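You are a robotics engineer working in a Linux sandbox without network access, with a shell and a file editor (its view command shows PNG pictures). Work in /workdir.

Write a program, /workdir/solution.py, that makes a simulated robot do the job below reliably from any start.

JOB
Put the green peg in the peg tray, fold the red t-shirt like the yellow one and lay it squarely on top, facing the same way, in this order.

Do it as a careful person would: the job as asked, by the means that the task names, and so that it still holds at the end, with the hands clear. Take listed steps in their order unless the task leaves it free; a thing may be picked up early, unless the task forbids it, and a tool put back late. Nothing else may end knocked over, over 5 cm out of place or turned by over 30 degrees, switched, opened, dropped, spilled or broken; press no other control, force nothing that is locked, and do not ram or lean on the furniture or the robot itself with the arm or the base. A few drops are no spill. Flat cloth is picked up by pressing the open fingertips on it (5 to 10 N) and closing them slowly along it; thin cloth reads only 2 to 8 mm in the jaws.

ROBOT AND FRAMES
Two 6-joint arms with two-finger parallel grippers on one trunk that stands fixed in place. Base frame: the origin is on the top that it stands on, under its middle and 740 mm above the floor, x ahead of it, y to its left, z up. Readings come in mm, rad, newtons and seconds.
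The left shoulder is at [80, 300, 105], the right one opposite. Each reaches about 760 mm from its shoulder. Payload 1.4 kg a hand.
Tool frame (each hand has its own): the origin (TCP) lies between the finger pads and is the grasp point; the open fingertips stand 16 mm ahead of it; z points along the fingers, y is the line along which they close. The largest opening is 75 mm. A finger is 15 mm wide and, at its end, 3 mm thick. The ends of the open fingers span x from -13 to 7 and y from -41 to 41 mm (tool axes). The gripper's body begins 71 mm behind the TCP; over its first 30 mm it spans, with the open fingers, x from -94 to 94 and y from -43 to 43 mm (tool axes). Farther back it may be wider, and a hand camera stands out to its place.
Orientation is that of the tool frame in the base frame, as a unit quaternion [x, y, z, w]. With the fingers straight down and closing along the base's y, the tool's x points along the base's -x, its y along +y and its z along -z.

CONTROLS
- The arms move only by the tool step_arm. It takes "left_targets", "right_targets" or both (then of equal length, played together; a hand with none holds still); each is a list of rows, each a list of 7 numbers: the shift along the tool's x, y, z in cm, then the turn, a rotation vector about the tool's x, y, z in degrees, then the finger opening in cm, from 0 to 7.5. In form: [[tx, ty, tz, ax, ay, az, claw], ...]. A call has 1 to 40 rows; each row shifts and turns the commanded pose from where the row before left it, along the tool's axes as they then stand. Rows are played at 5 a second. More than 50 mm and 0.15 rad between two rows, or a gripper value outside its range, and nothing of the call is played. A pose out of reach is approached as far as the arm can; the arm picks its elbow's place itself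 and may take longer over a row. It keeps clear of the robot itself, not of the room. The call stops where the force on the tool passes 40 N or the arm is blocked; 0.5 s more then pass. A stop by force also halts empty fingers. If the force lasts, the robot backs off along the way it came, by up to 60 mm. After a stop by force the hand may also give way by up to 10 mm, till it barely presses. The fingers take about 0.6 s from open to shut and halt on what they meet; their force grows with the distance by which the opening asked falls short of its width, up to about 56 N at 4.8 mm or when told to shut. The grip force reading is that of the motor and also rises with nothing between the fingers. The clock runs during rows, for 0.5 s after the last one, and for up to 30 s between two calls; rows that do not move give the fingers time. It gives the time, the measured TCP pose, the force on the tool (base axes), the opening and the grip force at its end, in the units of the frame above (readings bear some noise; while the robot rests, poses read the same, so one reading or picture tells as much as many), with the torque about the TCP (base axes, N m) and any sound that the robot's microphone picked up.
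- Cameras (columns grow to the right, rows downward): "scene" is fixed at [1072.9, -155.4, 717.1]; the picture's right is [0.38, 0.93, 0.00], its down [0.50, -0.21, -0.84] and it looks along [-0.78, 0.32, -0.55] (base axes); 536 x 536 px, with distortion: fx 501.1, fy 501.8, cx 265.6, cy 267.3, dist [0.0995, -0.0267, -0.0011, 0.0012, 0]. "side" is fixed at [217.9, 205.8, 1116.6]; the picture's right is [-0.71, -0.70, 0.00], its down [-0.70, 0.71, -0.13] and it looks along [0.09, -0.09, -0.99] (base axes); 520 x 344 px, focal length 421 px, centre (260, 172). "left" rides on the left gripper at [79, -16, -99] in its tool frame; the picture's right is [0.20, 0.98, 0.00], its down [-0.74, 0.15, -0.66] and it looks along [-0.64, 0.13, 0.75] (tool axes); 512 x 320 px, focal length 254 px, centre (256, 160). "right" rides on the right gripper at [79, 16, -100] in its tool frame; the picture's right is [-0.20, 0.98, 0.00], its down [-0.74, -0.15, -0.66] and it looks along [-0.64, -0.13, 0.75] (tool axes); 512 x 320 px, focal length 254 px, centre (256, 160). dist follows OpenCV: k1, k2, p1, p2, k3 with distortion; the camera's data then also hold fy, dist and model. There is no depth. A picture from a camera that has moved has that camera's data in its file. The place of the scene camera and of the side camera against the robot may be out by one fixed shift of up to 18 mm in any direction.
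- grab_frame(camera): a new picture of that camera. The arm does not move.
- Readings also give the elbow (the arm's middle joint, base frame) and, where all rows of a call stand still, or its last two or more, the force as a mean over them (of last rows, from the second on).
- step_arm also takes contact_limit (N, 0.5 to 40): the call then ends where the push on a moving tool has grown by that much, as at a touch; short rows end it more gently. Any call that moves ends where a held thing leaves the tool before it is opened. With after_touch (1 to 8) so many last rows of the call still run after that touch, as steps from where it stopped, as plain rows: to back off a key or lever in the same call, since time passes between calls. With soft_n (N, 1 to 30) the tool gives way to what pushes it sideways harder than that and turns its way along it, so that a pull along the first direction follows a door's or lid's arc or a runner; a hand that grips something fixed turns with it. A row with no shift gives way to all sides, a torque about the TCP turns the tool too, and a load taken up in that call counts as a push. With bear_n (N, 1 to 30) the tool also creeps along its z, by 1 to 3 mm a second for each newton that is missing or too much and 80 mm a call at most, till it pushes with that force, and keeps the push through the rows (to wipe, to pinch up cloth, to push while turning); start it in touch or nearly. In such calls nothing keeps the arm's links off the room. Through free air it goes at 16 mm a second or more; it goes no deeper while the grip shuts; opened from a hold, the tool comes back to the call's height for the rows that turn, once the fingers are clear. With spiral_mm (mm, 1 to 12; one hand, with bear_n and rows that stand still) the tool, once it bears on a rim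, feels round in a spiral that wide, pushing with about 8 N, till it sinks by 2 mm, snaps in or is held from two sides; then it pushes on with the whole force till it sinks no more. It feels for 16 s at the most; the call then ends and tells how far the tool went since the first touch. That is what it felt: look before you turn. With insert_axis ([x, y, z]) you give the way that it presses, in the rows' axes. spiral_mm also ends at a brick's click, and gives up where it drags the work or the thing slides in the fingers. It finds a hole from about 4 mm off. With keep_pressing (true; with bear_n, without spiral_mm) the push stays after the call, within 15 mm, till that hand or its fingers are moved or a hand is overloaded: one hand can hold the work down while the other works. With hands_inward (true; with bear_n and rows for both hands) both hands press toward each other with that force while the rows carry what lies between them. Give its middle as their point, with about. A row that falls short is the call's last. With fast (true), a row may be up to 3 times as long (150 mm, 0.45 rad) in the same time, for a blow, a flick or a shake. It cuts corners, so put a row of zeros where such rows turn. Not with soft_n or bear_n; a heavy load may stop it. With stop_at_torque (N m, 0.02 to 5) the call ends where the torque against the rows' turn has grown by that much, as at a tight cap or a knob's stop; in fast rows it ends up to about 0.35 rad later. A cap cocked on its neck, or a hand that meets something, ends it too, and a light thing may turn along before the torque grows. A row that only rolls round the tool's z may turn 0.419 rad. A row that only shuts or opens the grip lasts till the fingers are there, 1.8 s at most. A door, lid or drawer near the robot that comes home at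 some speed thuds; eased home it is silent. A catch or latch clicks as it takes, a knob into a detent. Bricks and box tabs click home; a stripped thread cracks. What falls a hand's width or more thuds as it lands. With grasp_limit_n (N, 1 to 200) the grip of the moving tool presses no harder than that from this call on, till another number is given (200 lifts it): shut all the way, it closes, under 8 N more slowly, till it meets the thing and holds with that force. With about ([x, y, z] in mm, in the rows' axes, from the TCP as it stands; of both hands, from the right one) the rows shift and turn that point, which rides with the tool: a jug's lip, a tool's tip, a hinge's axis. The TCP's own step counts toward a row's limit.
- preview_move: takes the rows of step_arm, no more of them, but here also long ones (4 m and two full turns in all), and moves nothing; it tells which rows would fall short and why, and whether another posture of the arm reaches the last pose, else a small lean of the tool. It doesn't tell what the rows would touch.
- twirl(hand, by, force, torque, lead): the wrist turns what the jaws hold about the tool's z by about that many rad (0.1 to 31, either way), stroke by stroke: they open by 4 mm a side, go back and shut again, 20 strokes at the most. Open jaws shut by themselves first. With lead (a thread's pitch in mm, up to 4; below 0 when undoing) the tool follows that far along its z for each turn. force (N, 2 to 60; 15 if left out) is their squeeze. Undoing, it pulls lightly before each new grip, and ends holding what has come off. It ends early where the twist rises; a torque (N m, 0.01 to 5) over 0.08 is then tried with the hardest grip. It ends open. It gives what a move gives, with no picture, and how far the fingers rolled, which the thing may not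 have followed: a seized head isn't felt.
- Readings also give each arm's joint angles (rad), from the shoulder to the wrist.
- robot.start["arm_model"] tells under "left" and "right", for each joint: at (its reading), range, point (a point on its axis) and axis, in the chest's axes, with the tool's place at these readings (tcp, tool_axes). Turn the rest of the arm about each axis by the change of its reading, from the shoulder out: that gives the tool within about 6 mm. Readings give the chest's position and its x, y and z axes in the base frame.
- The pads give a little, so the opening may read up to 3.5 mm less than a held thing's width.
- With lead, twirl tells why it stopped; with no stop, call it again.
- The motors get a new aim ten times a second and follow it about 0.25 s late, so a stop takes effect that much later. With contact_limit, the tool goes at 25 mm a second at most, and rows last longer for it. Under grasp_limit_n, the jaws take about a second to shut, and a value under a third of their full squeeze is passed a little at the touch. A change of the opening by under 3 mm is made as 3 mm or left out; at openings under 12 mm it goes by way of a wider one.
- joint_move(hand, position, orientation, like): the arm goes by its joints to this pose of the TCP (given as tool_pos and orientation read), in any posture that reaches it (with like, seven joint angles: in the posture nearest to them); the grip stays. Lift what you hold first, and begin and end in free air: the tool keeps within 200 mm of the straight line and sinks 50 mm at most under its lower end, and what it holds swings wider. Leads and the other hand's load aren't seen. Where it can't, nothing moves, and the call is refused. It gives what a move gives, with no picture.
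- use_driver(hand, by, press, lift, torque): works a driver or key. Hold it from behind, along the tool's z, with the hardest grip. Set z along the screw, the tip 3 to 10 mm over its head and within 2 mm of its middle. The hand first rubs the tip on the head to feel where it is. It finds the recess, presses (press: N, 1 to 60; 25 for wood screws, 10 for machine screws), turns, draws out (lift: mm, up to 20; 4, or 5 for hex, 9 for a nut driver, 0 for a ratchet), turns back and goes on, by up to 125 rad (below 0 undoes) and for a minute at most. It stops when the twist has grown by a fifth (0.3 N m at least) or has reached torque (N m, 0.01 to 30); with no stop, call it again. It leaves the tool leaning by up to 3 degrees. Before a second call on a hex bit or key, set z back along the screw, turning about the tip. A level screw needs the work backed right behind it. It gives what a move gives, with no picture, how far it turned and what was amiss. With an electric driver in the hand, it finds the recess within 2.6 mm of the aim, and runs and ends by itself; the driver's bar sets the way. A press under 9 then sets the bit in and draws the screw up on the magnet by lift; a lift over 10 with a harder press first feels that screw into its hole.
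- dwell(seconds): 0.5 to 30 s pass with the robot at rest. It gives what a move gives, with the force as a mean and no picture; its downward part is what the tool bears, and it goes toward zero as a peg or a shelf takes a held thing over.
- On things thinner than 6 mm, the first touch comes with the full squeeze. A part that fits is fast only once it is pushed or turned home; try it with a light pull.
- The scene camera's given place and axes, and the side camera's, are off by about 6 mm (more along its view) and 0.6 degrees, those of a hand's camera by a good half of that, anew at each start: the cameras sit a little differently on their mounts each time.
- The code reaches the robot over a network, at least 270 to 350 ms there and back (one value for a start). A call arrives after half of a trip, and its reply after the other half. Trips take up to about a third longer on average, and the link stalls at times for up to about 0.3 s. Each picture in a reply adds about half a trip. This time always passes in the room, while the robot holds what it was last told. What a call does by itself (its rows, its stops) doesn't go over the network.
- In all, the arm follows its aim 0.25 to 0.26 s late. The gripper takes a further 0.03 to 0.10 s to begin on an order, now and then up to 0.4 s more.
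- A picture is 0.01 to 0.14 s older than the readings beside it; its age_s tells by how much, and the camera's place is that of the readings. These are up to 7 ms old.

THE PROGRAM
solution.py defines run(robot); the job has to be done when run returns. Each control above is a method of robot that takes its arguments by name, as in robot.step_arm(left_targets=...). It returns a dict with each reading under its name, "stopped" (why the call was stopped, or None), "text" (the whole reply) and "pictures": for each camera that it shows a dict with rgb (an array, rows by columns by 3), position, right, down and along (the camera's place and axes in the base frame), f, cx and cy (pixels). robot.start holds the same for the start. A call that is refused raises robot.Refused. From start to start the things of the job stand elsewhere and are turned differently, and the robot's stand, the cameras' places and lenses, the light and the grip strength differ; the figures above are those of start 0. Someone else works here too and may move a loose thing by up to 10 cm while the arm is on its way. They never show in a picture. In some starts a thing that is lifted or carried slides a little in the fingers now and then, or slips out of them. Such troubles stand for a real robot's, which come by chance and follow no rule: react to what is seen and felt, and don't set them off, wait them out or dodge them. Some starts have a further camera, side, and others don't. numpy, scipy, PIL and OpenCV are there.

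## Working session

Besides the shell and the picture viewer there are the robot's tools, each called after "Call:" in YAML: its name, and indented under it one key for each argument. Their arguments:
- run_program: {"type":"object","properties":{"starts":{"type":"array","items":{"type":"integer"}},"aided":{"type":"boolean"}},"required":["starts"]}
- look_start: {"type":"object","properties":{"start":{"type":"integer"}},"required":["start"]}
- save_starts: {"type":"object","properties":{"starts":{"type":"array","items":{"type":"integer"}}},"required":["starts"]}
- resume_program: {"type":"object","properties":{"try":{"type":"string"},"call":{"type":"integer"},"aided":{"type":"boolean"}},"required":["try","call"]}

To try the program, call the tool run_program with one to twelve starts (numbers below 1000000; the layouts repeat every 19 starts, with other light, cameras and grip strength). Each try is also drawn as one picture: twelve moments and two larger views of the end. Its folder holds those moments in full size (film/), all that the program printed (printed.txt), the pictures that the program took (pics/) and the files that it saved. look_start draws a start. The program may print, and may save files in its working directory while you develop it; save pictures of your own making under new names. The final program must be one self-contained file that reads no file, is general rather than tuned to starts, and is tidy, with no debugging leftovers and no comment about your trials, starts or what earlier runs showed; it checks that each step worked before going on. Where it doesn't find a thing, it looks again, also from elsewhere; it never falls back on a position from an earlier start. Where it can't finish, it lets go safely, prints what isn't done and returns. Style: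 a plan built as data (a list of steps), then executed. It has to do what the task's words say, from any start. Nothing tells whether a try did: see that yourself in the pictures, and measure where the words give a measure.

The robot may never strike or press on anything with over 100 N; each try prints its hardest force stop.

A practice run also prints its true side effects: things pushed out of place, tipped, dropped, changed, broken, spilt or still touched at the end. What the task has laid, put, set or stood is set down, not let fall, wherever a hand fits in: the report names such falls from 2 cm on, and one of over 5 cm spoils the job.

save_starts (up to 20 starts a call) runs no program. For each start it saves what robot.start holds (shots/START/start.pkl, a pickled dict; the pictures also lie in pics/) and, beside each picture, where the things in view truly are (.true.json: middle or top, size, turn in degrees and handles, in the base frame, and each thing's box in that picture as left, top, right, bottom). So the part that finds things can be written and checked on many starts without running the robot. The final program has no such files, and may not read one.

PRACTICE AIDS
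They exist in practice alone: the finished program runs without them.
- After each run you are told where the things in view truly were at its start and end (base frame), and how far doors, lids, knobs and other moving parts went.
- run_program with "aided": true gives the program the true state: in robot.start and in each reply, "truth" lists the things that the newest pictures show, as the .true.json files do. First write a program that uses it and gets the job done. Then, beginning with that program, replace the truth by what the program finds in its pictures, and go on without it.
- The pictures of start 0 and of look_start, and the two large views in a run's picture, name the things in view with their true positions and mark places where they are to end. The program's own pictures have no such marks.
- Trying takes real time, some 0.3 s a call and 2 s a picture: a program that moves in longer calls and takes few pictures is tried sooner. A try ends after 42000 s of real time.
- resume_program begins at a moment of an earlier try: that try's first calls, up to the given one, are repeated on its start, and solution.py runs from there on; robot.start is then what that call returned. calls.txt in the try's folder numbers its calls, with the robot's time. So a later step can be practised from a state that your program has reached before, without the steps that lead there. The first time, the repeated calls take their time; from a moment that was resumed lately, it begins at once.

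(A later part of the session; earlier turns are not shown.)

```bash
cd /workdir; cat src/5_job.py
```

```text
# ----------------------------------------------------------------------------------- the job

VAR = dict(bspan=290, twice=0, length=219, line=78, apex=151, high=168, skew=8, end=68, taut=8, inset=10, gap=1, lean=0.22, force=14, drift=16)

PEG_LENGTH, PEG_TOP, TRAY_TOP, PILE_TOP, PACKET_TOP = 100.0, 16.0, 30.0, 42.0, 64.0
PILE_SIZE = (216.0, 176.0)
FOLDED = np.array([[-108, -88], [92, -88], [108, -48], [100, 0], [108, 48], [92, 88], [-108, 88]], float)

# How the spread t-shirt lies: its outline, the direction from hem to collar, the nearer neck point, and its length.
Lie = namedtuple("Lie", "outline up neck length")


def pair(middle, angle, span):
    return {"left": middle + toward(angle) * span / 2, "right": middle - toward(angle) * span / 2}


def lifting(pinches, top, turn):
    """Stations from the pinches up to the places top, rising first."""
    stations = []
    for part, rise in ((0.0, 0.2), (0.1, 0.45), (0.3, 0.75), (0.6, 0.97)):
        start = {hand: pinch.point for hand, pinch in pinches.items()}
        lines = [places["left"] - places["right"] for places in (start, top)]
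        middle = sum((1 - part) * start[hand] + part * top[hand] for hand in HANDS) / 2
        span = length(lines[0] * FLAT) + (length(lines[1] * FLAT) - length(lines[0] * FLAT)) * part
        places = pair(middle * FLAT, bearing(lines[0]) + turn * (part + rise) / 2, span)
        stations.append(Station({hand: places[hand] + rise * top[hand][2] * UP for hand in HANDS}, turn * (part + rise) / 2))
    return stations


class Job(Bench):
    """The steps of the job, each with the check that tells from the overview whether it is done."""

    def __init__(self, robot):
        super().__init__(robot)
        self.tray = self.pile = self.home = self.middle = None
        self.spreads, self.pile_moved, self.laid = 0, False, False

    # The peg

    def peg_in_tray(self):
        self.tray = self.find_box(TRAY_COLOURS, TRAY_TOP, ((125, 185), (65, 115)))
        self.find_pile()
        green = (GRID[self.map(["green"], PEG_TOP) > 0] - self.tray.centre) @ turned(self.tray.angle)
        return (np.abs(green[:, :2]) < np.divide(self.tray.size, 2)).all(1).sum() * CELL ** 2 > 500

    def take_peg(self):
        """Take the peg by its middle.  Returns the hand's miss there."""
        arms = self.arms
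        peg = self.find_box(["green"], PEG_TOP - 4, ((75, 135), (8, 34)))
        posture, pinches = self.stance({"left": Pinch(peg.centre * FLAT + 4 * UP, left_of(toward(peg.angle)), 0)})
        arms.travel(arms.shifted(posture, 62 * UP + 14 * left_of(pinches["left"].closing)), 70)
        seen = peg._replace(size=(PEG_LENGTH, 18))
        for glance in range(3):
            last, seen = seen, self.find_again(self.grab("left"), ["green"], seen)
            if glance and length(seen.centre - last.centre) < 9:
                break
            closing = left_of(toward(seen.angle))
            closing *= np.sign(closing @ pinches["left"].closing)
            posture = arms.through(posture, [{"left": gripping(seen.centre * FLAT + 4 * UP, closing)}])[0][0]
            self.settle(posture, 52)
        arms.move([Leg([arms.shifted(posture, 6 * UP)], 52, 14), Leg([posture], 52, 8), Leg([posture], 0)], grasp_limit_n=25)
        if not 11 < arms.opening("left") < 22:
            raise Setback("the peg is not between the fingers")
        self.taken = posture
        return np.clip((seen.centre - peg.centre) * FLAT, -25, 25)

    def put_peg(self):
        arms, miss = self.arms, self.take_peg()
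        tray = self.tray._replace(centre=self.tray.centre + miss / 2)
        posture, pinches = self.stance({"left": Pinch(tray.centre * FLAT + 10 * UP, left_of(toward(tray.angle)), 0)})
        closing = pinches["left"].closing
        arms.travel(arms.shifted(posture, 95 * UP + 25 * left_of(closing) - 60 * closing), 0)
        if arms.opening("left") < 11:
            raise Setback("the peg slipped from the fingers")
        view = self.grab("left")
        tray = self.find_again(view, TRAY_COLOURS[:2], tray)
        closing = left_of(toward(tray.angle)) * np.sign(left_of(toward(tray.angle)) @ closing)
        other = GRID[(view.map(["blue"], 18) > 0) & (np.linalg.norm(GRID - tray.centre * FLAT, axis=2) < 70)]
        aside = -13 * np.sign((other.mean(0) - tray.centre) @ closing) if len(other) > 30 else 0
        tip = arms.pose("left")[0]
        ahead = (GRID[view.map(["green"], tip[2] + 10) > 0] - tip) @ left_of(closing)
        slid = np.clip(np.percentile(ahead, 99.5) - PEG_LENGTH / 2, -30, 30) if len(ahead) > 20 else 0
        place = tray.centre * FLAT + aside * closing - slid * left_of(closing) + 10 * UP
        posture = arms.through(posture, [{"left": gripping(place, closing)}])[0][0]
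        arms.move([Leg([arms.shifted(posture, 60 * UP)], 0, 25)])
        self.settle(arms.shifted(posture, 8 * UP), 0)
        arms.move([Leg([arms.shifted(posture, 6 * UP)], 0, 14), Leg([posture], 0, 8), Leg([posture], 27),
                   Leg([arms.shifted(posture, 50 * UP)], 27, 20)], grasp_limit_n=200)
        self.offset, self.taken = self.offset + np.clip(0.6 * miss + 0.4 * (tray.centre - self.tray.centre), -25, 25), None

    # The pile

    def find_folded(self, colour, height):
        """The folded t-shirt of that colour, with its angle toward the collar."""
        field = self.map([colour], height)
        field[GRID[..., 1] > -20] = np.minimum(field[GRID[..., 1] > -20], 0)
        outlines = blobs(field, 6000)
        if not outlines or (field > 0).sum() * CELL ** 2 < 12000:
            raise Unseen("the pile is not in view")
        centre, angle = outlines[0].mean(0), math.pi / 2
        for step, reach in ((4, 70), (1, 8)):
            centre, angle, _ = fit_shape(field, FOLDED, centre, angle + np.radians(step * np.arange(-7, 8)), reach, 200)
        return Box(centre * FLAT + height * UP, angle, PILE_SIZE)

    def find_pile(self):
        self.pile = self.find_folded("red", PACKET_TOP) if self.laid else self.find_folded("yellow", PILE_TOP - 3)
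        self.arms.boxes = [self.tray, self.pile]
        if not self.pile_moved:
            self.home = self.pile

    def room(self):
        """How far along the table is free up to the pile."""
        return (self.pile.centre + corners_of(self.pile.size) @ turned(self.pile.angle)[:, :2].T)[:, 0].min() - 5

    def draw_pile(self, goal, angle):
        """Slide the pile to goal under the closed left fingertips, and turn it to angle on the way."""
        arms, way, self.pile_moved = self.arms, unit((goal - self.pile.centre) * FLAT), True
        lead = 42 * way - 9 * INWARD + PILE_TOP * UP
        places = np.linspace(self.pile.centre * FLAT + lead, goal * FLAT + lead + 27 * way, 6)
        posture, spots = self.stance({"left": Pinch(places[0], left_of(unit((places.mean(0) - FOOT["left"]) * FLAT)), 0)})
        turns = np.linspace(0, np.clip(angle - self.pile.angle, -0.25, 0.25), len(places))
        postures = arms.through(posture, [{"left": gripping(place, turned(turn) @ spots["left"].closing)}
                                          for place, turn in zip(places, turns)])[0]
        self.touch(posture, 0, VAR["force"])
        arms.move([Leg([pressing(one, VAR["force"]) for one in postures], 0, 14)], most=2 * WATCHED_ROWS)
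        arms.move([Leg([arms.shifted(arms.posture(["left"]), 25 * UP)], 0, 14), Leg([arms.raised(postures[-1], 130)], 0)])

    def push_pile(self):
        """Push the pile home by its lowest t-shirt, with the open left fingertips brushing the table."""
        arms, miss = self.arms, self.misses["left"] * FLAT
        way = toward(np.clip(bearing(self.home.centre - self.pile.centre), -0.25, 0.25))
        start = self.pile.centre * FLAT + 94 * left_of(toward(self.pile.angle)) - 42 * way + miss
        end, pointing, arms.boxes = self.home.centre * FLAT - 102 * way + miss, -UP + VAR["lean"] * way, [self.tray]
        route = [Leg([Station({"left": place}, pointing=pointing) for place in (start, end)], 0)]
        posture, spots = self.stance({"left": Pinch(start, left_of(way), 0, pointing=pointing)}, route)
        self.touch(posture, 72, 4)
        level = aim = arms.pose("left")[0][2] + VAR["gap"]
        for index, place in enumerate(np.linspace(start, end, math.ceil(length(end - start) / 42) + 1)):
            posture = arms.through(posture, [{"left": gripping(place + aim * UP, spots["left"].closing, pointing)}])[0][0]
            arms.move([Leg([posture], 72, 14)])
            aim = np.clip(aim - np.clip(0.9 * (arms.pose("left")[0][2] - level), -2, 8) * (index > 0), level - 16, level + 2)
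        posture = arms.shifted(arms.posture(["left"]), 4 * UP - 30 * way)
        arms.move([Leg([posture], 72, 14), Leg([arms.raised(posture, 130)], 72)])

    def has_room(self):
        self.find_pile()
        return self.room() > 470

    def make_room(self):
        self.draw_pile(self.pile.centre + (530 - self.room()) * ALONG, self.pile.angle)

    def near_place(self):
        """Where both hands reach the pile, next to the t-shirt."""
        return at(np.clip(np.percentile(self.cloth()[:, 0], 97) + 112, 395, 425), self.edge + 160)

    def pile_is_near(self):
        self.find_pile()
        return (np.abs(self.pile.centre - self.near_place())[:2] < (24, 30)).all()

    def fetch_pile(self):
        self.draw_pile(self.near_place(), math.radians(88))

    def pile_is_home(self):
        self.find_pile()
        rest = (self.home.centre - self.pile.centre) * FLAT
        return rest[0] < 25 and length(rest) < 45

    def return_pile(self):
        if not self.laid:
            self.draw_pile(self.home.centre, self.home.angle)
        elif (self.home.centre - self.pile.centre) @ ALONG > 10:
            self.push_pile()

    # The t-shirt

    def heap_is_open(self):
        return cv2.contourArea(np.float32(self.cloth()[:, :2])) > 68000

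    def open_heap(self):
        """Lift the heap by its far ends, let it hang past the table's edge and draw it back over that edge."""
        outline, edge = self.cloth(14), self.edge
        gaps = np.linalg.norm(outline[::2, None] - outline[::2], axis=2)
        ends = sorted(outline[::2][list(np.unravel_index(gaps.argmax(), gaps.shape))], key=lambda end: end @ at(1, 1))
        ends = [farthest(outline, end - other) for end, other in (ends, ends[::-1])]
        line = unit(ends[1] - ends[0])
        pinches = {"right": Pinch(ends[0] + 15 * line + UP, line, 55), "left": Pinch(ends[1] - 19 * line + UP, left_of(line), 55)}
        span, middle, last = gaps.max() + 22, np.clip(self.room() - 280, 200, 230), min(edge + 305, -50)
        way = [(edge - 75, 315, 0), (edge - 75, 185, 0), (edge - 20, 75, 0), (edge + 80, 38, 0), (edge + 180, 36, 0.04),
               (last - 37, 30, 0.14), (last, 10, 0.2)]
        stations = [Station(pair(at(middle, inward, up), angle, span - 2 * index), angle - bearing(line))
                    for index, (inward, up, angle) in enumerate(way)]
        route = [Leg(lifting(pinches, stations[0].places, -bearing(line)) + stations, 0)]
        self.take(pinches, route, 14)
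        self.lead(route)
        self.release(stations[-1], 50)

    def lie(self):
        outline = self.cloth()
        corner = farthest(outline, at(-1, -0.8))
        seam, along_seam = line_through(stretch(outline, corner, -40, -190))
        hem, along_hem = line_through(stretch(outline, corner, 40, 190))
        up = unit(along_seam - left_of(along_hem))
        neck = farthest(outline[np.abs((outline - seam) @ left_of(up) - 110) < 40], up)
        return Lie(outline, up, neck, abs((neck - hem) @ left_of(along_hem)))

    def lies_spread(self):
        return self.spreads > VAR["twice"] and self.lie().length > (372 if self.spreads < 3 else 335)

    def spread(self):
        """Hang the t-shirt from a hem corner and the sleeve on its side, and draw it face up over the table's edge."""
        outline, edge = self.cloth(), self.edge
        sleeve = farthest(outline[outline[:, 0] > outline[:, 0].mean()], at(0.5, 1))
        hem = farthest(outline, at(-1, 0.9)) if self.spreads else farthest(outline[outline[:, 1] < edge + 180], at(1, -0.35))
        line = unit(sleeve - hem)
        if hem[1] < edge + 10:
            hem = hem + line * (edge + 10 - hem[1]) / line[1]
        inside = left_of(line) * np.sign(left_of(line) @ (outline.mean(0) - hem))
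        pinches = {"right": Pinch(hem + 20 * inside + 28 * line + 3 * UP, line, 46, 23 * line),
                   "left": Pinch(sleeve + 20 * inward_at(outline, sleeve) + 2 * UP, left_of(line), 46)}
        span = max(length(pinches["right"].point + 23 * line - pinches["left"].point) - 5, VAR["bspan"] * (self.spreads >= VAR["twice"]))
        rise, last, start = 50, min(edge + 305, -45), np.clip(self.room() - 420, 100, 130)
        way = [(edge - 70, 310, 0, rise), (edge - 70, 180, 0, rise), (edge - 25, 70, 0.45 * rise, 0.8 * rise),
               (edge + 70, 38, 0.85 * rise, 0.45 * rise), (edge + 190, 36, rise, 15), (last - 35, 30, rise, 5), (last, 10, rise, 0)]
        stations = []
        for inward, up, ahead, above in way:
            ahead = min(ahead, 0.5 * (start + span - 245) - 72 - inward)
            along = math.sqrt(span ** 2 - ahead ** 2 - above ** 2)
            stations.append(Station({"right": at(start, inward, up), "left": at(start + along, inward + ahead, up + above)},
                                    math.atan2(ahead, along) - bearing(line)))
        route = [Leg(lifting(pinches, stations[0].places, -bearing(line)) + stations, 0)]
        self.take(pinches, route)
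        self.spreads += 1
        self.lead(route)
        self.release(stations[-1], 46)

    def lies_halved(self):
        return self.middle is not None and 190 < np.ptp(np.percentile(self.cloth(8)[:, 0], (2, 98))) < 285

    def fold_in_half(self):
        """Lift the t-shirt by the line across its middle and lay it down with the hem half underneath."""
        if self.middle is not None and not self.lies_spread():
            raise Setback("the t-shirt lies neither spread nor halved")
        (outline, up, neck, _), edge = self.lie(), self.edge
        across, middle = left_of(up), neck - VAR["length"] * up
        right, left = (crossing(outline, middle, side * across) - 22 * side * across for side in (-1, 1))
        right += across * max(0, edge + 26 - right[1])
        left = right + across * min(np.clip((neck - right) @ across - 178 - edge, 185, 250), length(left - right))
        pinches = {"left": Pinch(left + 3 * UP, up, 42), "right": Pinch(right + 3 * UP, up, 42)}
        span, start = length(left - right) + 2, (left + right) / 2
        end = at(100, min(-104 - span / 2, edge + 165))
        top = end + 210 * ALONG
        lift = [Station(pair((1 - part) * start + part * top + height * UP, bearing(across) - part * bearing(up), span),
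                        -part * bearing(up), hinge=across) for part, height in ((0, 50), (0.05, 120), (0.3, 200), (0.7, 250), (1, 245))]
        way = [(215, 212, 0.24), (185, 190, 0.48), (135, 152, 0.6), (75, 100, 0.6), (28, 45, 0.6), (0, 20, 0.6)]
        laying = [Station(pair(end + ahead * ALONG + height * UP, math.pi / 2, span), -bearing(up), -UP + lean * ALONG, across)
                  for ahead, height, lean in way]
        self.take(pinches, [Leg(lift + laying, 0)])
        self.middle = end + 100 * ALONG + ((neck - start) @ across + 48) * INWARD
        self.lead([Leg(lift, 0, 40)])
        self.lead([Leg(laying, 0, 32)])
        self.release(laying[-1], 30, -26 * ALONG)

    def misses_at_pile(self, ending):
        """Touch the pile in the attitude of the ending posture, and see from its edges how far each hand misses there."""
        arms, pile, misses = self.arms, self.pile, {}
        middle = sum(pose_of(hand, joints)[0] for hand, joints in ending.items()) / 2
        self.touch(arms.shifted(ending, pile.centre * FLAT - 45 * left_of(toward(pile.angle)) + PILE_TOP * UP - middle), 0, 5)
        for hand in HANDS:
            tip = arms.pose(hand)[0]
            rise = np.clip(tip[2] - PILE_TOP, -25, 25)
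            seen = self.map(["yellow"], PILE_TOP + rise - 7, [self.grab(hand)])
            misses[hand] = self.displacement(seen, "yellow", pile.centre[2], tip, np.zeros(3)) + (rise + 3) * UP
        arms.park()
        return misses

    def lies_on_pile(self):
        if not self.laid:
            return False
        local = (self.cloth(PACKET_TOP) - self.pile.centre) @ turned(self.pile.angle)
        ends = np.percentile(local[:, :2], (4, 96), axis=0) * [[-1], [1]]
        return np.abs(ends - np.divide(self.pile.size, 2)).max() < 25

    def lay_on_pile(self):
        """Lift the halved t-shirt by one side fold.  Draw its other side onto the pile and lay the middle back over it."""
        if self.laid or not self.lies_halved():
            raise Setback("the t-shirt lies neither halved on the table nor squarely on the pile")
        outline, pile = self.cloth(8), self.pile
        fold, side = line_through(stretch(outline, crossing(outline, self.middle, -ALONG), -100, 60))
        up = -left_of(side)
        expected = self.middle + (VAR["length"] - (self.middle - fold) @ up) * up + 8 * UP
        neck, clarity = self.views[0].collar(expected, up, 36)
        neck = neck if clarity > 0.2 else expected
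        foot, span = fold + side * ((neck - fold) @ side - VAR["line"]) + 17 * up, 141
        pinches = {"right": Pinch(foot + 4 * UP, side, 50), "left": Pinch(foot + span * up + 4 * UP, side, 50)}
        collar, turn = toward(pile.angle), pile.angle - bearing(up)
        across, start = left_of(collar), foot + span / 2 * up
        taut = span + VAR["taut"]
        centre = pile.centre * FLAT + collar * (taut / 2 + VAR["inset"] - pile.size[0] / 2 - ((neck - fold) @ up - 218) / 2)

        def station(beyond, height, lead=0.0):
            places = pair(centre + beyond * across + (PILE_TOP + height) * UP + lead * VAR["drift"] * collar, pile.angle, taut)
            places["right"] += lead * VAR["skew"] * (across + UP)
            return Station(places, turn, hinge=up)

        apex, high = VAR["apex"], VAR["high"]
        inward = [station(*one) for one in ((-95, 330), (-50, 290), (25, 225, 0.5), (85, 212, 1), (apex - 13, high + 22, 1), (apex, high, 1))]
        outward = [station(*one) for one in ((apex - 51, high - 5, 1), (apex - 115, 103, 0.7), (4, 54, 0.3), (-42, 42), (-VAR["end"], 24))]
        top = sum(inward[0].places.values()) / 2
        lift = [Station(pair((1 - part) * start + part * top * FLAT + back * side + rise * top[2] * UP, bearing(up) + swing * turn, span + 4),
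                        swing * turn, hinge=up)
                for part, back, rise, swing in ((0, 5, 0.15, 0), (0, 25, 0.4, 0), (0.1, 60, 0.7, 0.05), (0.4, 50, 0.95, 0.35), (0.7, 25, 1, 0.7))]
        stations = lift + inward + outward
        posture, self.pinches = self.stance(pinches, [Leg(stations, 0)])
        goals = [{hand: goal_at(one, hand, pinch, 0) for hand, pinch in self.pinches.items()} for one in stations]
        there = self.misses_at_pile(self.arms.through(posture, goals)[0][-1])

        view = self.line_up(posture, 6, {"left": 50 * side + 18 * up + 22 * UP})["left"]
        seen, clarity = view.collar(neck + self.misses["left"], up, 30)
        if clarity > 0.25:
            off = side * ((seen - neck - self.misses["left"]) @ side)
            self.misses = {"left": self.misses["left"] + off, "right": self.misses["right"] + off / 2}
        self.pinch(posture)
        self.lead([Leg(lift[:3], 0, 40)])
        self.misses = there
        self.lead([Leg(lift[3:] + inward[:1], 0, 40)])
        self.lead([Leg(inward[1:], 0, 30)])
        self.lead([Leg(outward, 0, 28)])
        self.laid = True
        self.release(outward[-1], 32, -26 * across)


# ---------------------------------------------------------------------------------- the plan

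# A step: what it achieves, how, how to tell that it is done, and the earlier step without which it is left out.
Step = namedtuple("Step", "words act done needs", defaults=(None,))
TRIES = 5

PLAN = [
    Step("put the green peg in the tray", Job.put_peg, Job.peg_in_tray),
    Step("make room for the red t-shirt", Job.make_room, Job.has_room),
    Step("open the heap", Job.open_heap, Job.heap_is_open),
    Step("spread the t-shirt face up", Job.spread, Job.lies_spread, Job.open_heap),
    Step("fold it in half", Job.fold_in_half, Job.lies_halved, Job.spread),
    Step("bring the pile within reach of both hands", Job.fetch_pile, Job.pile_is_near, Job.fold_in_half),
    Step("fold its sides and lay it squarely on the pile", Job.lay_on_pile, Job.lies_on_pile, Job.fetch_pile),
    Step("put the pile back in its place", Job.return_pile, Job.pile_is_home),
]


def work_at(job, step):
    """Work at a step until it is seen to be done.  Returns what stood in its way, or None."""
    trouble, fresh = None, bool(job.views)
    for tries_left in range(TRIES, -1, -1):
        try:
            if trouble:
                job.let_go()
            if trouble or not fresh:
                job.look(isinstance(trouble, Unseen))
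            trouble, fresh = None, False
            if step.done(job):
                return None
            if tries_left:
                step.act(job)
        except (Setback, ValueError, IndexError, AttributeError, cv2.error) as error:
            trouble = error
    return trouble or "it did not come out right"


def execute(job):
    undone = {}
    for step in PLAN:
        trouble = "an earlier step failed" if step.needs in undone else work_at(job, step)
        if trouble:
            undone[step.act] = "Not done: %s (%s)." % (step.words, trouble)
    print("\n".join(undone.values()) or "Done.")
```

```bash
cd /workdir; cat src/dbg.py dev/r20.py src/mk.sh dev/fake2.py dev/ed.py dev/fin.py dev/last.py dev/seq.py dev/rep.py
```

```text
# ======================= development only =======================
import builtins, time, traceback, pickle
np.set_printoptions(precision=1, suppress=True, linewidth=200)
def log(*a):
    with open('log.txt', 'a') as f: builtins.print(*a, file=f)
PEGS=[(252,-82),(206,-194),(263,-172),(315,-24),(235,-58),(181,-95),(191,-144),(225,153),(117,15),(317,-69),(196,-209),(171,18),(165,81),(273,-64),(156,-32),(247,-120),(233,-151),(59,-107),(191,6)]
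DBG = dict(tag='', t0=time.time(), truth={}, n=0)
def layout(robot):
    if 'truth' not in robot.start: return 0
    p = [t for t in robot.start['truth'] if t['name'] == 'green peg'][0]['centre']
    return int(np.argmin([math.hypot(p[0] - a, p[1] - b) for a, b in PEGS]))
def wrap(cls, name, after=None, before=None):
    inner = getattr(cls, name)
    def outer(self, *a, **k):
        if before: before(self, *a, **k)
        r = None
        try:
            r = inner(self, *a, **k); return r
        finally:
            if after: after(self, r, *a, **k)
    setattr(cls, name, outer)
def after_play(s, r, paths, **k):
    r = s.reading; DBG['n'] += 1
    extra = [l[:200] for l in r['text'].split('\n') if l and not l.startswith(('left_', 'right_', 'chest', 'clock', 'left joints', 'right joints'))]
    log(f"[{r['clock']:.1f}s real {time.time()-DBG['t0']:.0f}] {DBG['tag']} rows {len(next(iter(paths.values())))}", (r['stopped'] or '')[:150], extra or '')
def after_move(s, r, legs, **k):
    for h, q in legs[-1].postures[-1].items():
        p, R = s.pose(h); p1, R1 = pose_of(h, q)
        log('    ', h, 'at', p, 'err', p - p1, 'jerr', np.degrees(joints_for(h, p, R) - q), 'tilt', round(math.degrees(math.acos(min(1, -R[2, 2])))), 'open', s.opening(h), 'F', np.array(s.reading[h + '_wrist_force']))
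wrap(Arms, 'play', after_play); wrap(Arms, 'move', after_move)
def tt(p): return (TO_TABLE @ p).round().astype(int).tolist()
def grab(self, camera):
    shift = self.offset * (camera == self.fixed[0])
    r = self.robot.grab_frame(camera=camera); DBG['n'] += 1
    for t in r.get('truth', []):
        if 'centre' in t: DBG['truth'][t['name']] = t
    t = DBG['truth'].get('red t-shirt')
    if t and camera == self.fixed[0]:
        log('   truth', [tt(p) for p in t['own_corners']], 'neck', tt(t['neck']), 'open', t['lies_open'], 'top', t['top_z'])
    with open('snaps.txt', 'a') as f: builtins.print(repr((DBG['tag'], (camera,), DBG['truth'])), file=f)
    with open('states.pkl', 'ab') as f: pickle.dump((DBG['tag'], camera, DBG['n'], {k: v for k, v in self.arms.reading.items() if k != 'pictures'}, shift, self.whites, self.edge), f)
    view = View(camera, r['pictures'][camera], self.arms, self.whites[camera], shift); self.whites[camera] = view.white
    return view
Bench.grab = grab
wrap(Bench, 'miss', lambda s, r, hand, view, point, *a: log('   miss', hand, point, '->', r))
wrap(Bench, 'find_box', lambda s, r, c, *a: log('   box', c, r))
wrap(Bench, 'find_again', lambda s, r, v, c, box, *a: log('   again', c, r and (r.centre - box.centre, round(math.degrees(r.angle - box.angle)))))
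wrap(Bench, 'look', lambda s, r, *a: s.grab('scene') if DBG['tag'] in DBG.get('scene', ()) else None)
wrap(Bench, 'pinch', lambda s, r, *a: log('   pinched', [s.arms.opening(h) for h in s.pinches]), lambda s, *a: log('   pinch', {h: (p.point, round(math.degrees(bearing(p.closing)))) for h, p in s.pinches.items()}, 'misses', s.misses))
wrap(Job, 'find_pile', lambda s, r: s.pile and log('   pile', s.pile.centre, round(math.degrees(s.pile.angle)), 'true', [(tt(DBG['truth'][n]['centre']), DBG['truth'][n]['yaw'] + 45) for n in ('folded yellow t-shirt', 'folded blue t-shirt') if n in DBG['truth']]))
wrap(View, 'collar', lambda s, r, near, *a: log('   collar', near, '->', r))
wrap(Job, 'lie', lambda s, r: r and log('   lie', round(r.length), round(math.degrees(bearing(r.up))), r.neck))
wrap(Job, 'misses_at_pile', lambda s, r, *a: log('   there', r))
def before_release(s, *a):
    if DBG['tag'] == 'lay_on_pile':
        F = turned(s.pile.angle - math.pi / 2)
        log('   RELEASE', {h: ((s.arms.pose(h)[0] - s.misses[h] - s.pile.centre * FLAT) @ F).round().tolist() for h in HANDS}, [s.arms.opening(h) for h in HANDS])
wrap(Bench, 'release', None, before_release)
def logged(step):
    def guard(f, what):
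        def inner(job):
            DBG['tag'] = step.act.__name__
            if what == 'act': log('==', DBG['tag'], 'call', DBG['n'])
            try: r = f(job)
            except Setback as e: log('   SETBACK', what, e); raise
            except Exception: log('   SETBACK', traceback.format_exc()); raise
            if what == 'done': log('   done?', DBG['tag'], r)
            return r
        return inner
    return guard(step.act, 'act'), guard(step.done, 'done')
_new = {step.act: logged(step) for step in PLAN}
PLAN = [Step(s.words, *_new[s.act], s.needs and _new[s.needs][0]) for s in PLAN]
DBG['tag'] = 'put_peg'
def after_through(s, r, posture, stations, idle=None):
    if idle is not None: return
    for q, st in zip(r[0], stations):
        for h in q:
            e = length(pose_of(h, q[h])[0] - st[h].tip)
            if e > 2: log('   SHORT', DBG['tag'], h, st[h].tip, round(e))
    ws = [(q['left'], st['left'].wishes[3]) for q, st in zip(r[0], stations) if 'left' in st and len(st['left'].wishes) > 3]
    if ws: log('   hinge off/tilt', [(round(math.degrees(math.acos(min(1, pose_of('left', q)[1] @ w[0] @ w[1])))), round(math.degrees(math.acos(-pose_of('left', q)[1][2, 2])))) for q, w in ws])
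def after_stance(s, r, pinches, *a):
    for h, q in r[0].items():
        R = pose_of(h, q)[1]; tilt = math.degrees(math.acos(min(1, -R[2, 2]))); off = math.degrees(math.acos(min(1, R[:, 1] @ r[1][h].closing))); slant = math.degrees(math.asin(R[2, 1]))
        if tilt > 30 or off > 10 or abs(slant) > 2: log('   STANCE', DBG['tag'], h, pinches[h].point, 'tilt', round(tilt), 'off', round(off), 'slant', round(slant, 1))
wrap(Arms, 'through', after_through); wrap(Bench, 'stance', after_stance)
def run(robot):
    n = layout(robot); job = Job(robot)
    DBG['scene']=('lay_on_pile','return_pile')
    if n in (0, 8):
        job.fixed = ['scene']; DBG['scene'] = ()
        wrap(Bench, 'look', lambda s, r, *a: s.grab('side'))
    def slabs(s, r, *a):
        T = {t['name']: t for t in robot.grab_frame(camera='side')['truth'] if 'centre' in t}
        with open('snaps.txt', 'a') as f: builtins.print(repr(('slab', ('side',), {})), file=f)
        with open('states.pkl', 'ab') as f: pickle.dump(('slab', 'side', DBG['n'], {k: v for k, v in s.arms.reading.items() if k != 'pictures'}, s.offset, s.whites, s.edge), f)
        DBG['n'] += 1; DBG['truth'].update(T)
        log('   SLAB', [(n[7:-8], tt(T[n]['centre']), T[n]['yaw'] + 45) for n in ('folded yellow t-shirt', 'folded blue t-shirt') if n in T])
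    if 'truth' in robot.start and hasattr(robot, 'twirl'):
        wrap(Job, 'draw_pile', slabs); wrap(Job, 'push_pile', slabs)
    log('VARIANT',n,VAR,job.fixed); execute(job)
#!/bin/sh
cd /workdir; cat src/[0-9]_*.py "$@" > solution.py
"""dry run: kinematic stand-in with drawn maps. python3 dev/fake2.py [-v] starts"""
import sys,pickle,json,glob,os,numpy as np,importlib.util,time,math,cv2
from scipy.spatial.transform import Rotation as Rot
sys.path.insert(0,'/workdir/dev')
from col import truth
def loadsol():
    spec=importlib.util.spec_from_file_location('sol','/workdir/solution.py'); S=importlib.util.module_from_spec(spec); spec.loader.exec_module(S); return S
HALF=[(0,15),(60,-5),(148,35),(243,115),(190,198),(148,178),(148,413)]
def shirt(stage,job,f):
    if stage=='heap': return None
    e=job.edge
    def st(pts,o,deg):
        up=S.toward(math.radians(deg)); return [S.at(*o)-t*up+s*S.left_of(up) for s,t in pts]
    other=[(-s,t) for s,t in HALF[::-1]]
    d=f.d; b=f.b; deg=-15 if e>-350 else -8
    hb=S.at(b-15,e+335)+413*S.toward(math.radians(deg))-148*S.left_of(S.toward(math.radians(deg)))
    B=st([(225,140),(190,198),(148,178),(148,413)]+other[:-1],hb[:2]+S.at(0,min(305,-45-e)-312)[:2],deg)
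    if stage=='open_heap': return [(65+d,-100),(370+d,-28),(372+d,-80),(345+d,-92),(470+d,-280),(300+d,-420),(150+d,-420),(80+d,-280),(0+d,-280)]
    if stage=='spread': return B
    if stage=='fold_in_half': return st([(0,15),(60,-5),(148,35),(190,20),(200,120),(148,178),(148,214),(-148,214),(-148,178),(-200,120),(-190,20),(-148,35),(-60,-5)],(300,job.middle[1]),0)
    return f.pile+S.corners_of((180,219))@S.turned(0.05)[:,:2].T
class Fake:
    class Refused(Exception): pass
    def __init__(s,n):
        s.start=pickle.load(open(f'/workdir/shots/{n}/start.pkl','rb')); s.T=truth(n)
        s.start['truth']=list(s.T.values()); s.r=dict(s.start); s.r['text']=''; s.warn={}
    def say(s,*a):
        key=(S.DBG['tag'],a[0],a[1])
        if key not in s.warn: s.warn[key]=1; S.log('WARN',S.DBG['tag'],*a)
    def step_arm(s,**k):
        r=dict(s.r); P={}
        for h in S.HANDS:
            if h+'_targets' in k:
                p=np.array(r[h+'_tool_pos']);R=Rot.from_quat(r[h+'_orientation']).as_matrix(); rows=k[h+'_targets']; assert 0<len(rows)<=40; P[h]=[]
                for row in rows:
                    m=3 if k.get('fast') else 1
                    assert np.linalg.norm(row[:3])<=5*m and np.radians(np.linalg.norm(row[3:6]))<=0.15*m and 0<=row[6]<=7.5,row
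                    p=p+R@np.array(row[:3])*10; R=R@Rot.from_rotvec(np.radians(row[3:6])).as_matrix()
                    A=S.TO_TABLE@R; tip=S.TO_TABLE@p+A@S.TIP; q=S.joints_for(h,tip,A); P[h].append(q); t,_,b=S.chain(h,q); b=b[0]
                    if min((q-S.LOW).min(),(S.HIGH-q).min())<0.012 or S.length(t[0]-tip)>1: s.say('LIMIT',h,tip,np.degrees(q))
                    c=(np.linalg.norm(np.cross(b,S.POLE),axis=1)-S.RADII).min()
                    if c<52: s.say('POLE',h,tip,round(c))
                    if S.length((tip-S.FOOT[h])[:2])<195 and tip[2]<200: s.say('OWN',h,tip)
                r[h+'_tool_pos']=p.tolist(); r[h+'_orientation']=Rot.from_matrix(R).as_quat().tolist(); r[h+'_opening']=max(16 if S.DBG['tag']=='put_peg' else 3,row[6]*10)
        for h in S.HANDS:
            if h not in P:
                A=S.TO_TABLE@Rot.from_quat(r[h+'_orientation']).as_matrix(); P[h]=[S.joints_for(h,S.TO_TABLE@r[h+'_tool_pos']+A@S.TIP,A)]*len(rows)
        a,b=(S.chain(h,np.array(P[h]))[2] for h in S.HANDS); G=np.linalg.norm(a[:,:,None]-b[:,None],axis=3)-S.RADII[:,None]-S.RADII; c=G.min(); i=np.unravel_index(G.argmin(),G.shape)
        if c<24: s.say('CLOSE',S.DBG['n'],round(c),'row,ballL,ballR',[int(x) for x in i],'of',len(rows),[S.chain(h,P[h][i[0]])[0][0] for h in S.HANDS])
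        r['clock']+=0.85+0.2*len(rows); s.r=r; return r
    def grab_frame(s,camera): return s.start
    def dwell(s,seconds): return s.r
def patch(f):
    def draw(pts):
        m=np.full(S.GRID_SHAPE,-1,np.float32); cv2.fillPoly(m,[S.cell_of(np.array([S.at(*p[:2]) for p in pts]))],1); return m
    def rect(n):
        t=f.T[n]; return S.TO_TABLE@t['centre']+S.corners_of(t['size'][:2])@S.turned(math.radians(t['yaw']-45))[:,:2].T
    f.stage='heap'
    def mp(job,colours,height,views=None):
        c=colours[0]
        if c=='red':
            pts=shirt(f.stage,job,f)
            if pts is None:
                t=f.T['red t-shirt']; oc=np.array(t['own_corners']); A=S.unit((S.TO_TABLE@(oc[3]-oc[2]))*S.FLAT)
                pts=[S.TO_TABLE@t['centre']+a*A+b*S.left_of(A) for a,b in [(-154,35),(-90,-60),(-20,-110),(50,-50),(117,0),(112,30),(0,90),(-100,75)]]
        elif c=='yellow' and hasattr(f,'pile'): pts=f.pile+S.corners_of((176,216))@S.turned(0.05)[:,:2].T
        elif c=='green' and hasattr(f,'peg'): pts=f.peg
        else: pts=rect({'green':'green peg','brown':'peg tray','yellow':'folded yellow t-shirt'}[c])
        return np.where(S.GRID[...,1]<job.edge,np.float32(-1),draw(pts))
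    S.Bench.map=mp
    def drawn(job,r,goal,*a): f.pile=goal*S.FLAT
    def pushed(job,r): f.pile=job.home.centre*S.FLAT
    def released(job,r,*a):
        f.stage=S.DBG['tag']
        if f.stage=='open_heap': f.d=np.clip(job.room()-280,200,230)-215; f.b=np.clip(job.room()-420,100,130)
    def pegged(job,r): f.peg=job.tray.centre+S.corners_of((100,16))@S.turned(job.tray.angle)[:,:2].T
    S.wrap(S.Job,'draw_pile',drawn); S.wrap(S.Job,'push_pile',pushed); S.wrap(S.Bench,'release',released); S.wrap(S.Job,'take_peg',pegged)
    S.View.collar=lambda v,near,up,reach:(near,0.5)
    S.View.front_edge=lambda v: -332. if (S.TO_TABLE@f.T['folded yellow t-shirt']['centre'])[1]>-190 else -382.
if __name__=='__main__':
    os.makedirs('/tmp/fk',exist_ok=True); os.chdir('/tmp/fk')
    for n in [int(a) for a in sys.argv[1:] if a.isdigit()]:
        for x in glob.glob('*'): os.remove(x)
        S=loadsol(); t=time.time(); f=Fake(n); patch(f); S.run(f); print('start',n,'cpu',round(time.time()-t,1),'clock',round(f.r['clock'],1))
        print(''.join(l[:200].rstrip()+'\n' for l in open('log.txt') if '-v' in sys.argv or not l.startswith(('     ','   truth','   box','   again','   miss','   pinch','[','==','VAR'))),end='')
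def sub(f,a,b,n=1):
    f='/workdir/src/'+f if '/' not in f else f
    s=open(f).read(); assert a in s,(f,a); open(f,'w').write(s.replace(a,b) if n==0 else s.replace(a,b,n))
def block(f,start,end,new):
    """replace from start up to (not including) end"""
    f='/workdir/src/'+f if '/' not in f else f
    s=open(f).read(); i=s.index(start); j=s.index(end,i+1) if end else len(s); open(f,'w').write(s[:i]+new+s[j:])
"""python3 dev/fin.py RUN: packet against the pile, after laying and at the end"""
import sys; sys.path.insert(0,'/workdir/dev')
from rep import *
run=sys.argv[1]; only=sys.argv[2:]; ims=[]
for d in sorted(glob.glob(f'/workdir/runs/{run}_start*'),key=lambda d:int(d.split('start')[1])):
    s=d.split('start')[1]
    if only and s not in only: continue
    st=states(run,s); side=[x for x in st if x['cam']=='side' and x['tag']!='slab']
    names=[x['tag'] for x in side]
    if 'lay_on_pile' not in names: continue
    lay=[x for x in side if x['tag']=='lay_on_pile'][-1]; end=side[-1]; sc=[x for x in st if x['cam']=='scene' and x['tag']=='lay_on_pile']
    line=f'{s:>4}'
    for x in (lay,end):
        T=x['truth']; r=T['red t-shirt']; c=S.TO_TABLE@r['centre']; cs=np.array([S.TO_TABLE@p for p in r['corners']])
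        Vv,Uu=np.meshgrid(np.arange(c[1]+160,c[1]-160,-1.),np.arange(c[0]-150,c[0]+150,1.),indexing='ij'); v=view(x)
        im=cv2.remap(v.picture['rgb'][:,:,::-1].copy(),v.pixels(np.dstack([Uu,Vv,0*Uu+55])),None,cv2.INTER_CUBIC); im=np.uint8(np.clip(im*(170/max(1,np.percentile(im,80))),0,255))
        px=lambda p:(int(p[0]-c[0]+150),int(c[1]+160-p[1]))
        if x is lay:
            cl=c
            y=T['folded yellow t-shirt']; yc=S.TO_TABLE@y['centre']; a=math.radians(y['yaw']+45); up=S.toward(a); rt=-S.left_of(up)
            cv2.polylines(im,[np.array([px(p) for p in cs])],True,(0,255,0),1)
            cv2.polylines(im,[np.array([px(yc+p[0]*up+p[1]*rt) for p in S.corners_of((216,176))])],True,(0,255,255),1)
            q=[((p-yc)@rt,(p-yc)@up) for p in cs]; q.sort(key=lambda p:math.atan2(p[1],p[0])); n=S.TO_TABLE@r['neck']-yc
            line+=' LL LR UR UL '+' '.join('(%+4.0f %+4.0f)'%p for p in q)+' neck (%+4.0f %+4.0f z%2.0f) mid (%+3.0f %+3.0f) top %d yaw %d'%(n@rt,n@up,r['neck'][2],(c-yc)@rt,(c-yc)@up,r['top_z'],y['yaw']+45)
        cv2.putText(im,s,(5,15),0,0.5,(0,255,255),1); ims.append(im)
    if sc:
        x=sc[-1]; v=view(x); p=v.pixels(cl[None])[0]; im=cv2.getRectSubPix(v.picture['rgb'][:,:,::-1].copy(),(225,240),tuple(map(float,p))); im=cv2.resize(im,(300,320),interpolation=cv2.INTER_CUBIC)
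        ims.append(np.uint8(np.clip(im*(170/np.percentile(im,80)),0,255)))
    else: ims.append(ims[-1]*0)
    print(line)
cv2.imwrite('/workdir/dev/o.png',mont(ims,6))
"""python3 dev/last.py RUN tag,tag starts [kw]: last side map of each tag, one row a start"""
import sys,glob,cv2,numpy as np
sys.path.insert(0,'/workdir/dev')
from show import *
run,tags=sys.argv[1:3]; rest=sys.argv[3:]; only=[a for a in rest if a.isdigit()]; kw=dict(res=2.0,u0=-40,u1=580,v0=-420,v1=80); kw.update((a.split('=')[0],float(a.split('=')[1])) for a in rest if '=' in a); cols=int(kw.pop('cols',0)); ims=[]; tags=tags.split(',')
for d in sorted(glob.glob(f'/workdir/runs/{run}_start*'),key=lambda d:int(d.split('start')[1].split('_')[0])):
    s=d.split('start')[1]
    if only and s not in only: continue
    sn=snaps(d)
    for tag in tags:
        hit=[x for x in sn if x[0]==tag and 'side' in x[1]]
        if hit:
            im,px=uvmap(load(hit[-1][1]['side']),**kw); t=hit[-1][2].get('red t-shirt')
            if t:
                for k,p in enumerate(t['own_corners']+[t['neck']]): cv2.putText(im,'0123n'[k],tuple(np.add(px(p@U,p@V),(-4,4)).tolist()),0,0.4,(0,255,0),1)
            cv2.putText(im,s+' '+tag,(5,15),0,0.5,(0,255,255),1); ims.append(im)
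        elif len(tags)>1 and ims: ims.append(np.zeros_like(ims[-1]))
cv2.imwrite('/workdir/dev/o.png',mont(ims,cols or (len(tags) if len(tags)>2 else 4)))
"""python3 dev/seq.py RUN start tag[,tag] [kw]: all pictures of these tags as maps, in order"""
import sys; sys.path.insert(0,'/workdir/dev')
from rep import *
run,s,tags=sys.argv[1:4]; kw=dict(res=1.3,u0=20,u1=420,v0=-420,v1=0,cols=5,z=5); kw.update((a.split('=')[0],float(a.split('=')[1])) for a in sys.argv[4:] if '=' in a); cams=[a for a in sys.argv[4:] if '=' not in a] or ['side','left','right']
ims=[]
for s in s.split(','):
  for x in states(run,s):
    if x['tag'] in tags.split(',') and x['cam'] in cams:
        v=view(x); Vv,Uu=np.meshgrid(np.arange(kw['v1'],kw['v0'],-kw['res']),np.arange(kw['u0'],kw['u1'],kw['res']),indexing='ij')
        im=cv2.remap(v.picture['rgb'][:,:,::-1].copy(),v.pixels(np.dstack([Uu,Vv,0*Uu+kw['z']])),None,cv2.INTER_CUBIC)
        im=np.uint8(np.clip(im*(190/max(60,np.percentile(im,90))),0,255))
        px=lambda p:(int((p[0]-kw['u0'])/kw['res']),int((kw['v1']-p[1])/kw['res']))
        t=x['truth'].get('red t-shirt')
        if t and x['cam'] in ('side','scene'):
            for k,p in enumerate(t['own_corners']+[t['neck']]): cv2.putText(im,'0123n'[k],tuple(np.add(px(S.TO_TABLE@p),(-4,4)).tolist()),0,0.4,(0,255,0),1)
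        if x['cam'] in S.HANDS: cv2.circle(im,px(S.Arms(R(x['reading'])).pose(x['cam'])[0]),2,(255,255,0),-1)
        cv2.putText(im,f"{s} {x['tag'][:6]} {x['cam']} {x['n']}",(5,15),0,0.5,(0,255,255),1); ims.append(im)
cv2.imwrite('/workdir/dev/o.png',mont(ims,int(kw['cols'])))
"""rebuild the Views of a run: states(run,start) -> [(tag,cam,n,reading,picture,shift,whites,edge,truth)]"""
import sys,pickle,glob,numpy as np,cv2,math
sys.path.insert(0,'/workdir/dev')
from vt import S,R,paint
from show import snaps,load
from mont import mont
def states(run,s):
    d=f'/workdir/runs/{run}_start{s}'; out=[]; f=open(d+'/states.pkl','rb')
    for tag,got,truth in snaps(d):
        try: t,cam,n,reading,shift,whites,edge=pickle.load(f)[:7]
        except EOFError: break
        out.append(dict(tag=t,cam=cam,n=n,reading=reading,pic=load(got[cam]),shift=shift,whites=whites,edge=edge,truth=truth,file=got[cam]))
    return out
def view(x,own=False): return S.View(x['cam'],x['pic'],S.Arms(R(x['reading'])),x['whites'][x['cam']],x['shift'])
```

```bash
cd /workdir; for s in 95 97 98 103 104 105 106 109 113; do echo "=== $s"; grep -n "SLAB\|   pile \|== return\|== fetch\|== make" runs/020_start$s/log.txt | cut -c1-170 | awk '/make_room|fetch|return|SLAB/ || NR==1 {print} /pile /{last=$0} /== return/{print last} END{print last}'; done
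```

```text
=== 95
7:   pile [ 622. -232.   39.] 91 true []
135:== fetch_pile call 49
144:   SLAB [('yellow', [411, -226, 31], 90.0), ('blue', [436, -228, 10], 87.0)]
213:== return_pile call 75
213:== return_pile call 75
236:   SLAB [('yellow', [617, -202, 31], 93.0), ('blue', [619, -208, 10], 93.0)]
243:== return_pile call 90
243:== return_pile call 90
256:   SLAB [('yellow', [638, -205, 31], 85.0), ('blue', [631, -211, 10], 89.0)]
261:   pile [ 648. -218.   64.] 91 true [([638, -205, 31], 85.0), ([631, -211, 10], 89.0)]
=== 97
7:   pile [ 732. -220.   39.] 96 true []
174:== fetch_pile call 60
184:   SLAB [('yellow', [416, -230, 31], 93.0), ('blue', [413, -231, 10], 90.0)]
282:== return_pile call 98
282:== return_pile call 98
307:   SLAB [('yellow', [713, -195, 31], 101.0), ('blue', [704, -194, 10], 97.0)]
312:   pile [ 716. -204.   64.] 103 true [([713, -195, 31], 101.0), ([704, -194, 10], 97.0)]
=== 98
7:   pile [ 754. -168.   39.] 88 true []
143:== fetch_pile call 47
153:   SLAB [('yellow', [398, -185, 31], 91.0), ('blue', [395, -186, 10], 88.0)]
223:== return_pile call 73
223:== return_pile call 73
252:   SLAB [('yellow', [761, -146, 31], 110.0), ('blue', [760, -146, 10], 109.0)]
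257:   pile [ 768. -140.   64.] 114 true [([761, -146, 31], 110.0), ([760, -146, 10], 109.0)]
=== 103
22:   pile [ 784. -154.   39.] 90 true [([792, -158, 31], 91.0), ([789, -160, 10], 88.0)]
181:== fetch_pile call 79
191:   SLAB [('yellow', [417, -178, 31], 93.0), ('blue', [414, -179, 10], 90.0)]
258:== return_pile call 105
258:== return_pile call 105
287:   SLAB [('yellow', [789, -147, 31], 94.0), ('blue', [776, -149, 10], 90.0)]
292:   pile [ 770. -160.   64.] 89 true [([789, -147, 31], 94.0), ([776, -149, 10], 90.0)]
=== 104
7:   pile [ 742. -208.   39.] 93 true []
145:== fetch_pile call 49
154:   SLAB [('yellow', [439, -209, 31], 97.0), ('blue', [433, -208, 10], 95.0)]
224:== return_pile call 75
224:== return_pile call 75
249:   SLAB [('yellow', [723, -186, 31], 100.0), ('blue', [718, -185, 10], 97.0)]
254:   pile [ 722. -156.   64.] 104 true [([723, -186, 31], 100.0), ([718, -185, 10], 97.0)]
=== 105
7:   pile [ 570. -210.   39.] 95 true []
180:== fetch_pile call 62
189:   SLAB [('yellow', [418, -228, 31], 93.0), ('blue', [414, -228, 10], 91.0)]
259:== return_pile call 88
259:== return_pile call 88
278:   SLAB [('yellow', [576, -211, 31], 97.0), ('blue', [570, -211, 10], 94.0)]
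283:   pile [ 584. -220.   64.] 97 true [([576, -211, 31], 97.0), ([570, -211, 10], 94.0)]
=== 106
22:   pile [ 776. -176.   39.] 93 true [([781, -161, 31], 96.0), ([774, -161, 10], 94.0)]
184:== fetch_pile call 75
194:   SLAB [('yellow', [415, -169, 31], 94.0), ('blue', [411, -169, 10], 92.0)]
264:== return_pile call 101
264:== return_pile call 101
293:   SLAB [('yellow', [768, -116, 31], 112.0), ('blue', [764, -119, 10], 109.0)]
300:== return_pile call 119
300:== return_pile call 119
313:   SLAB [('yellow', [820, -120, 31], 102.0), ('blue', [783, -117, 10], 105.0)]
333:   pile [ 790. -146.   64.] 97 true [([820, -120, 31], 102.0), ([783, -117, 10], 105.0)]
=== 109
7:   pile [ 702. -194.   39.] 96 true []
138:== fetch_pile call 45
147:   SLAB [('yellow', [412, -231, 31], 92.0), ('blue', [409, -233, 10], 89.0)]
217:== return_pile call 71
217:== return_pile call 71
242:   SLAB [('yellow', [700, -197, 31], 99.0), ('blue', [692, -195, 10], 96.0)]
247:   pile [ 688. -200.   64.] 99 true [([700, -197, 31], 99.0), ([692, -195, 10], 96.0)]
=== 113
7:   pile [ 582. -216.   39.] 94 true []
139:== fetch_pile call 46
148:   SLAB [('yellow', [422, -223, 31], 94.0), ('blue', [417, -222, 10], 92.0)]
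220:== return_pile call 72
220:== return_pile call 72
239:   SLAB [('yellow', [579, -200, 31], 92.0), ('blue', [576, -202, 10], 89.0)]
244:   pile [ 580. -210.   64.] 95 true [([579, -200, 31], 92.0), ([576, -202, 10], 89.0)]
```

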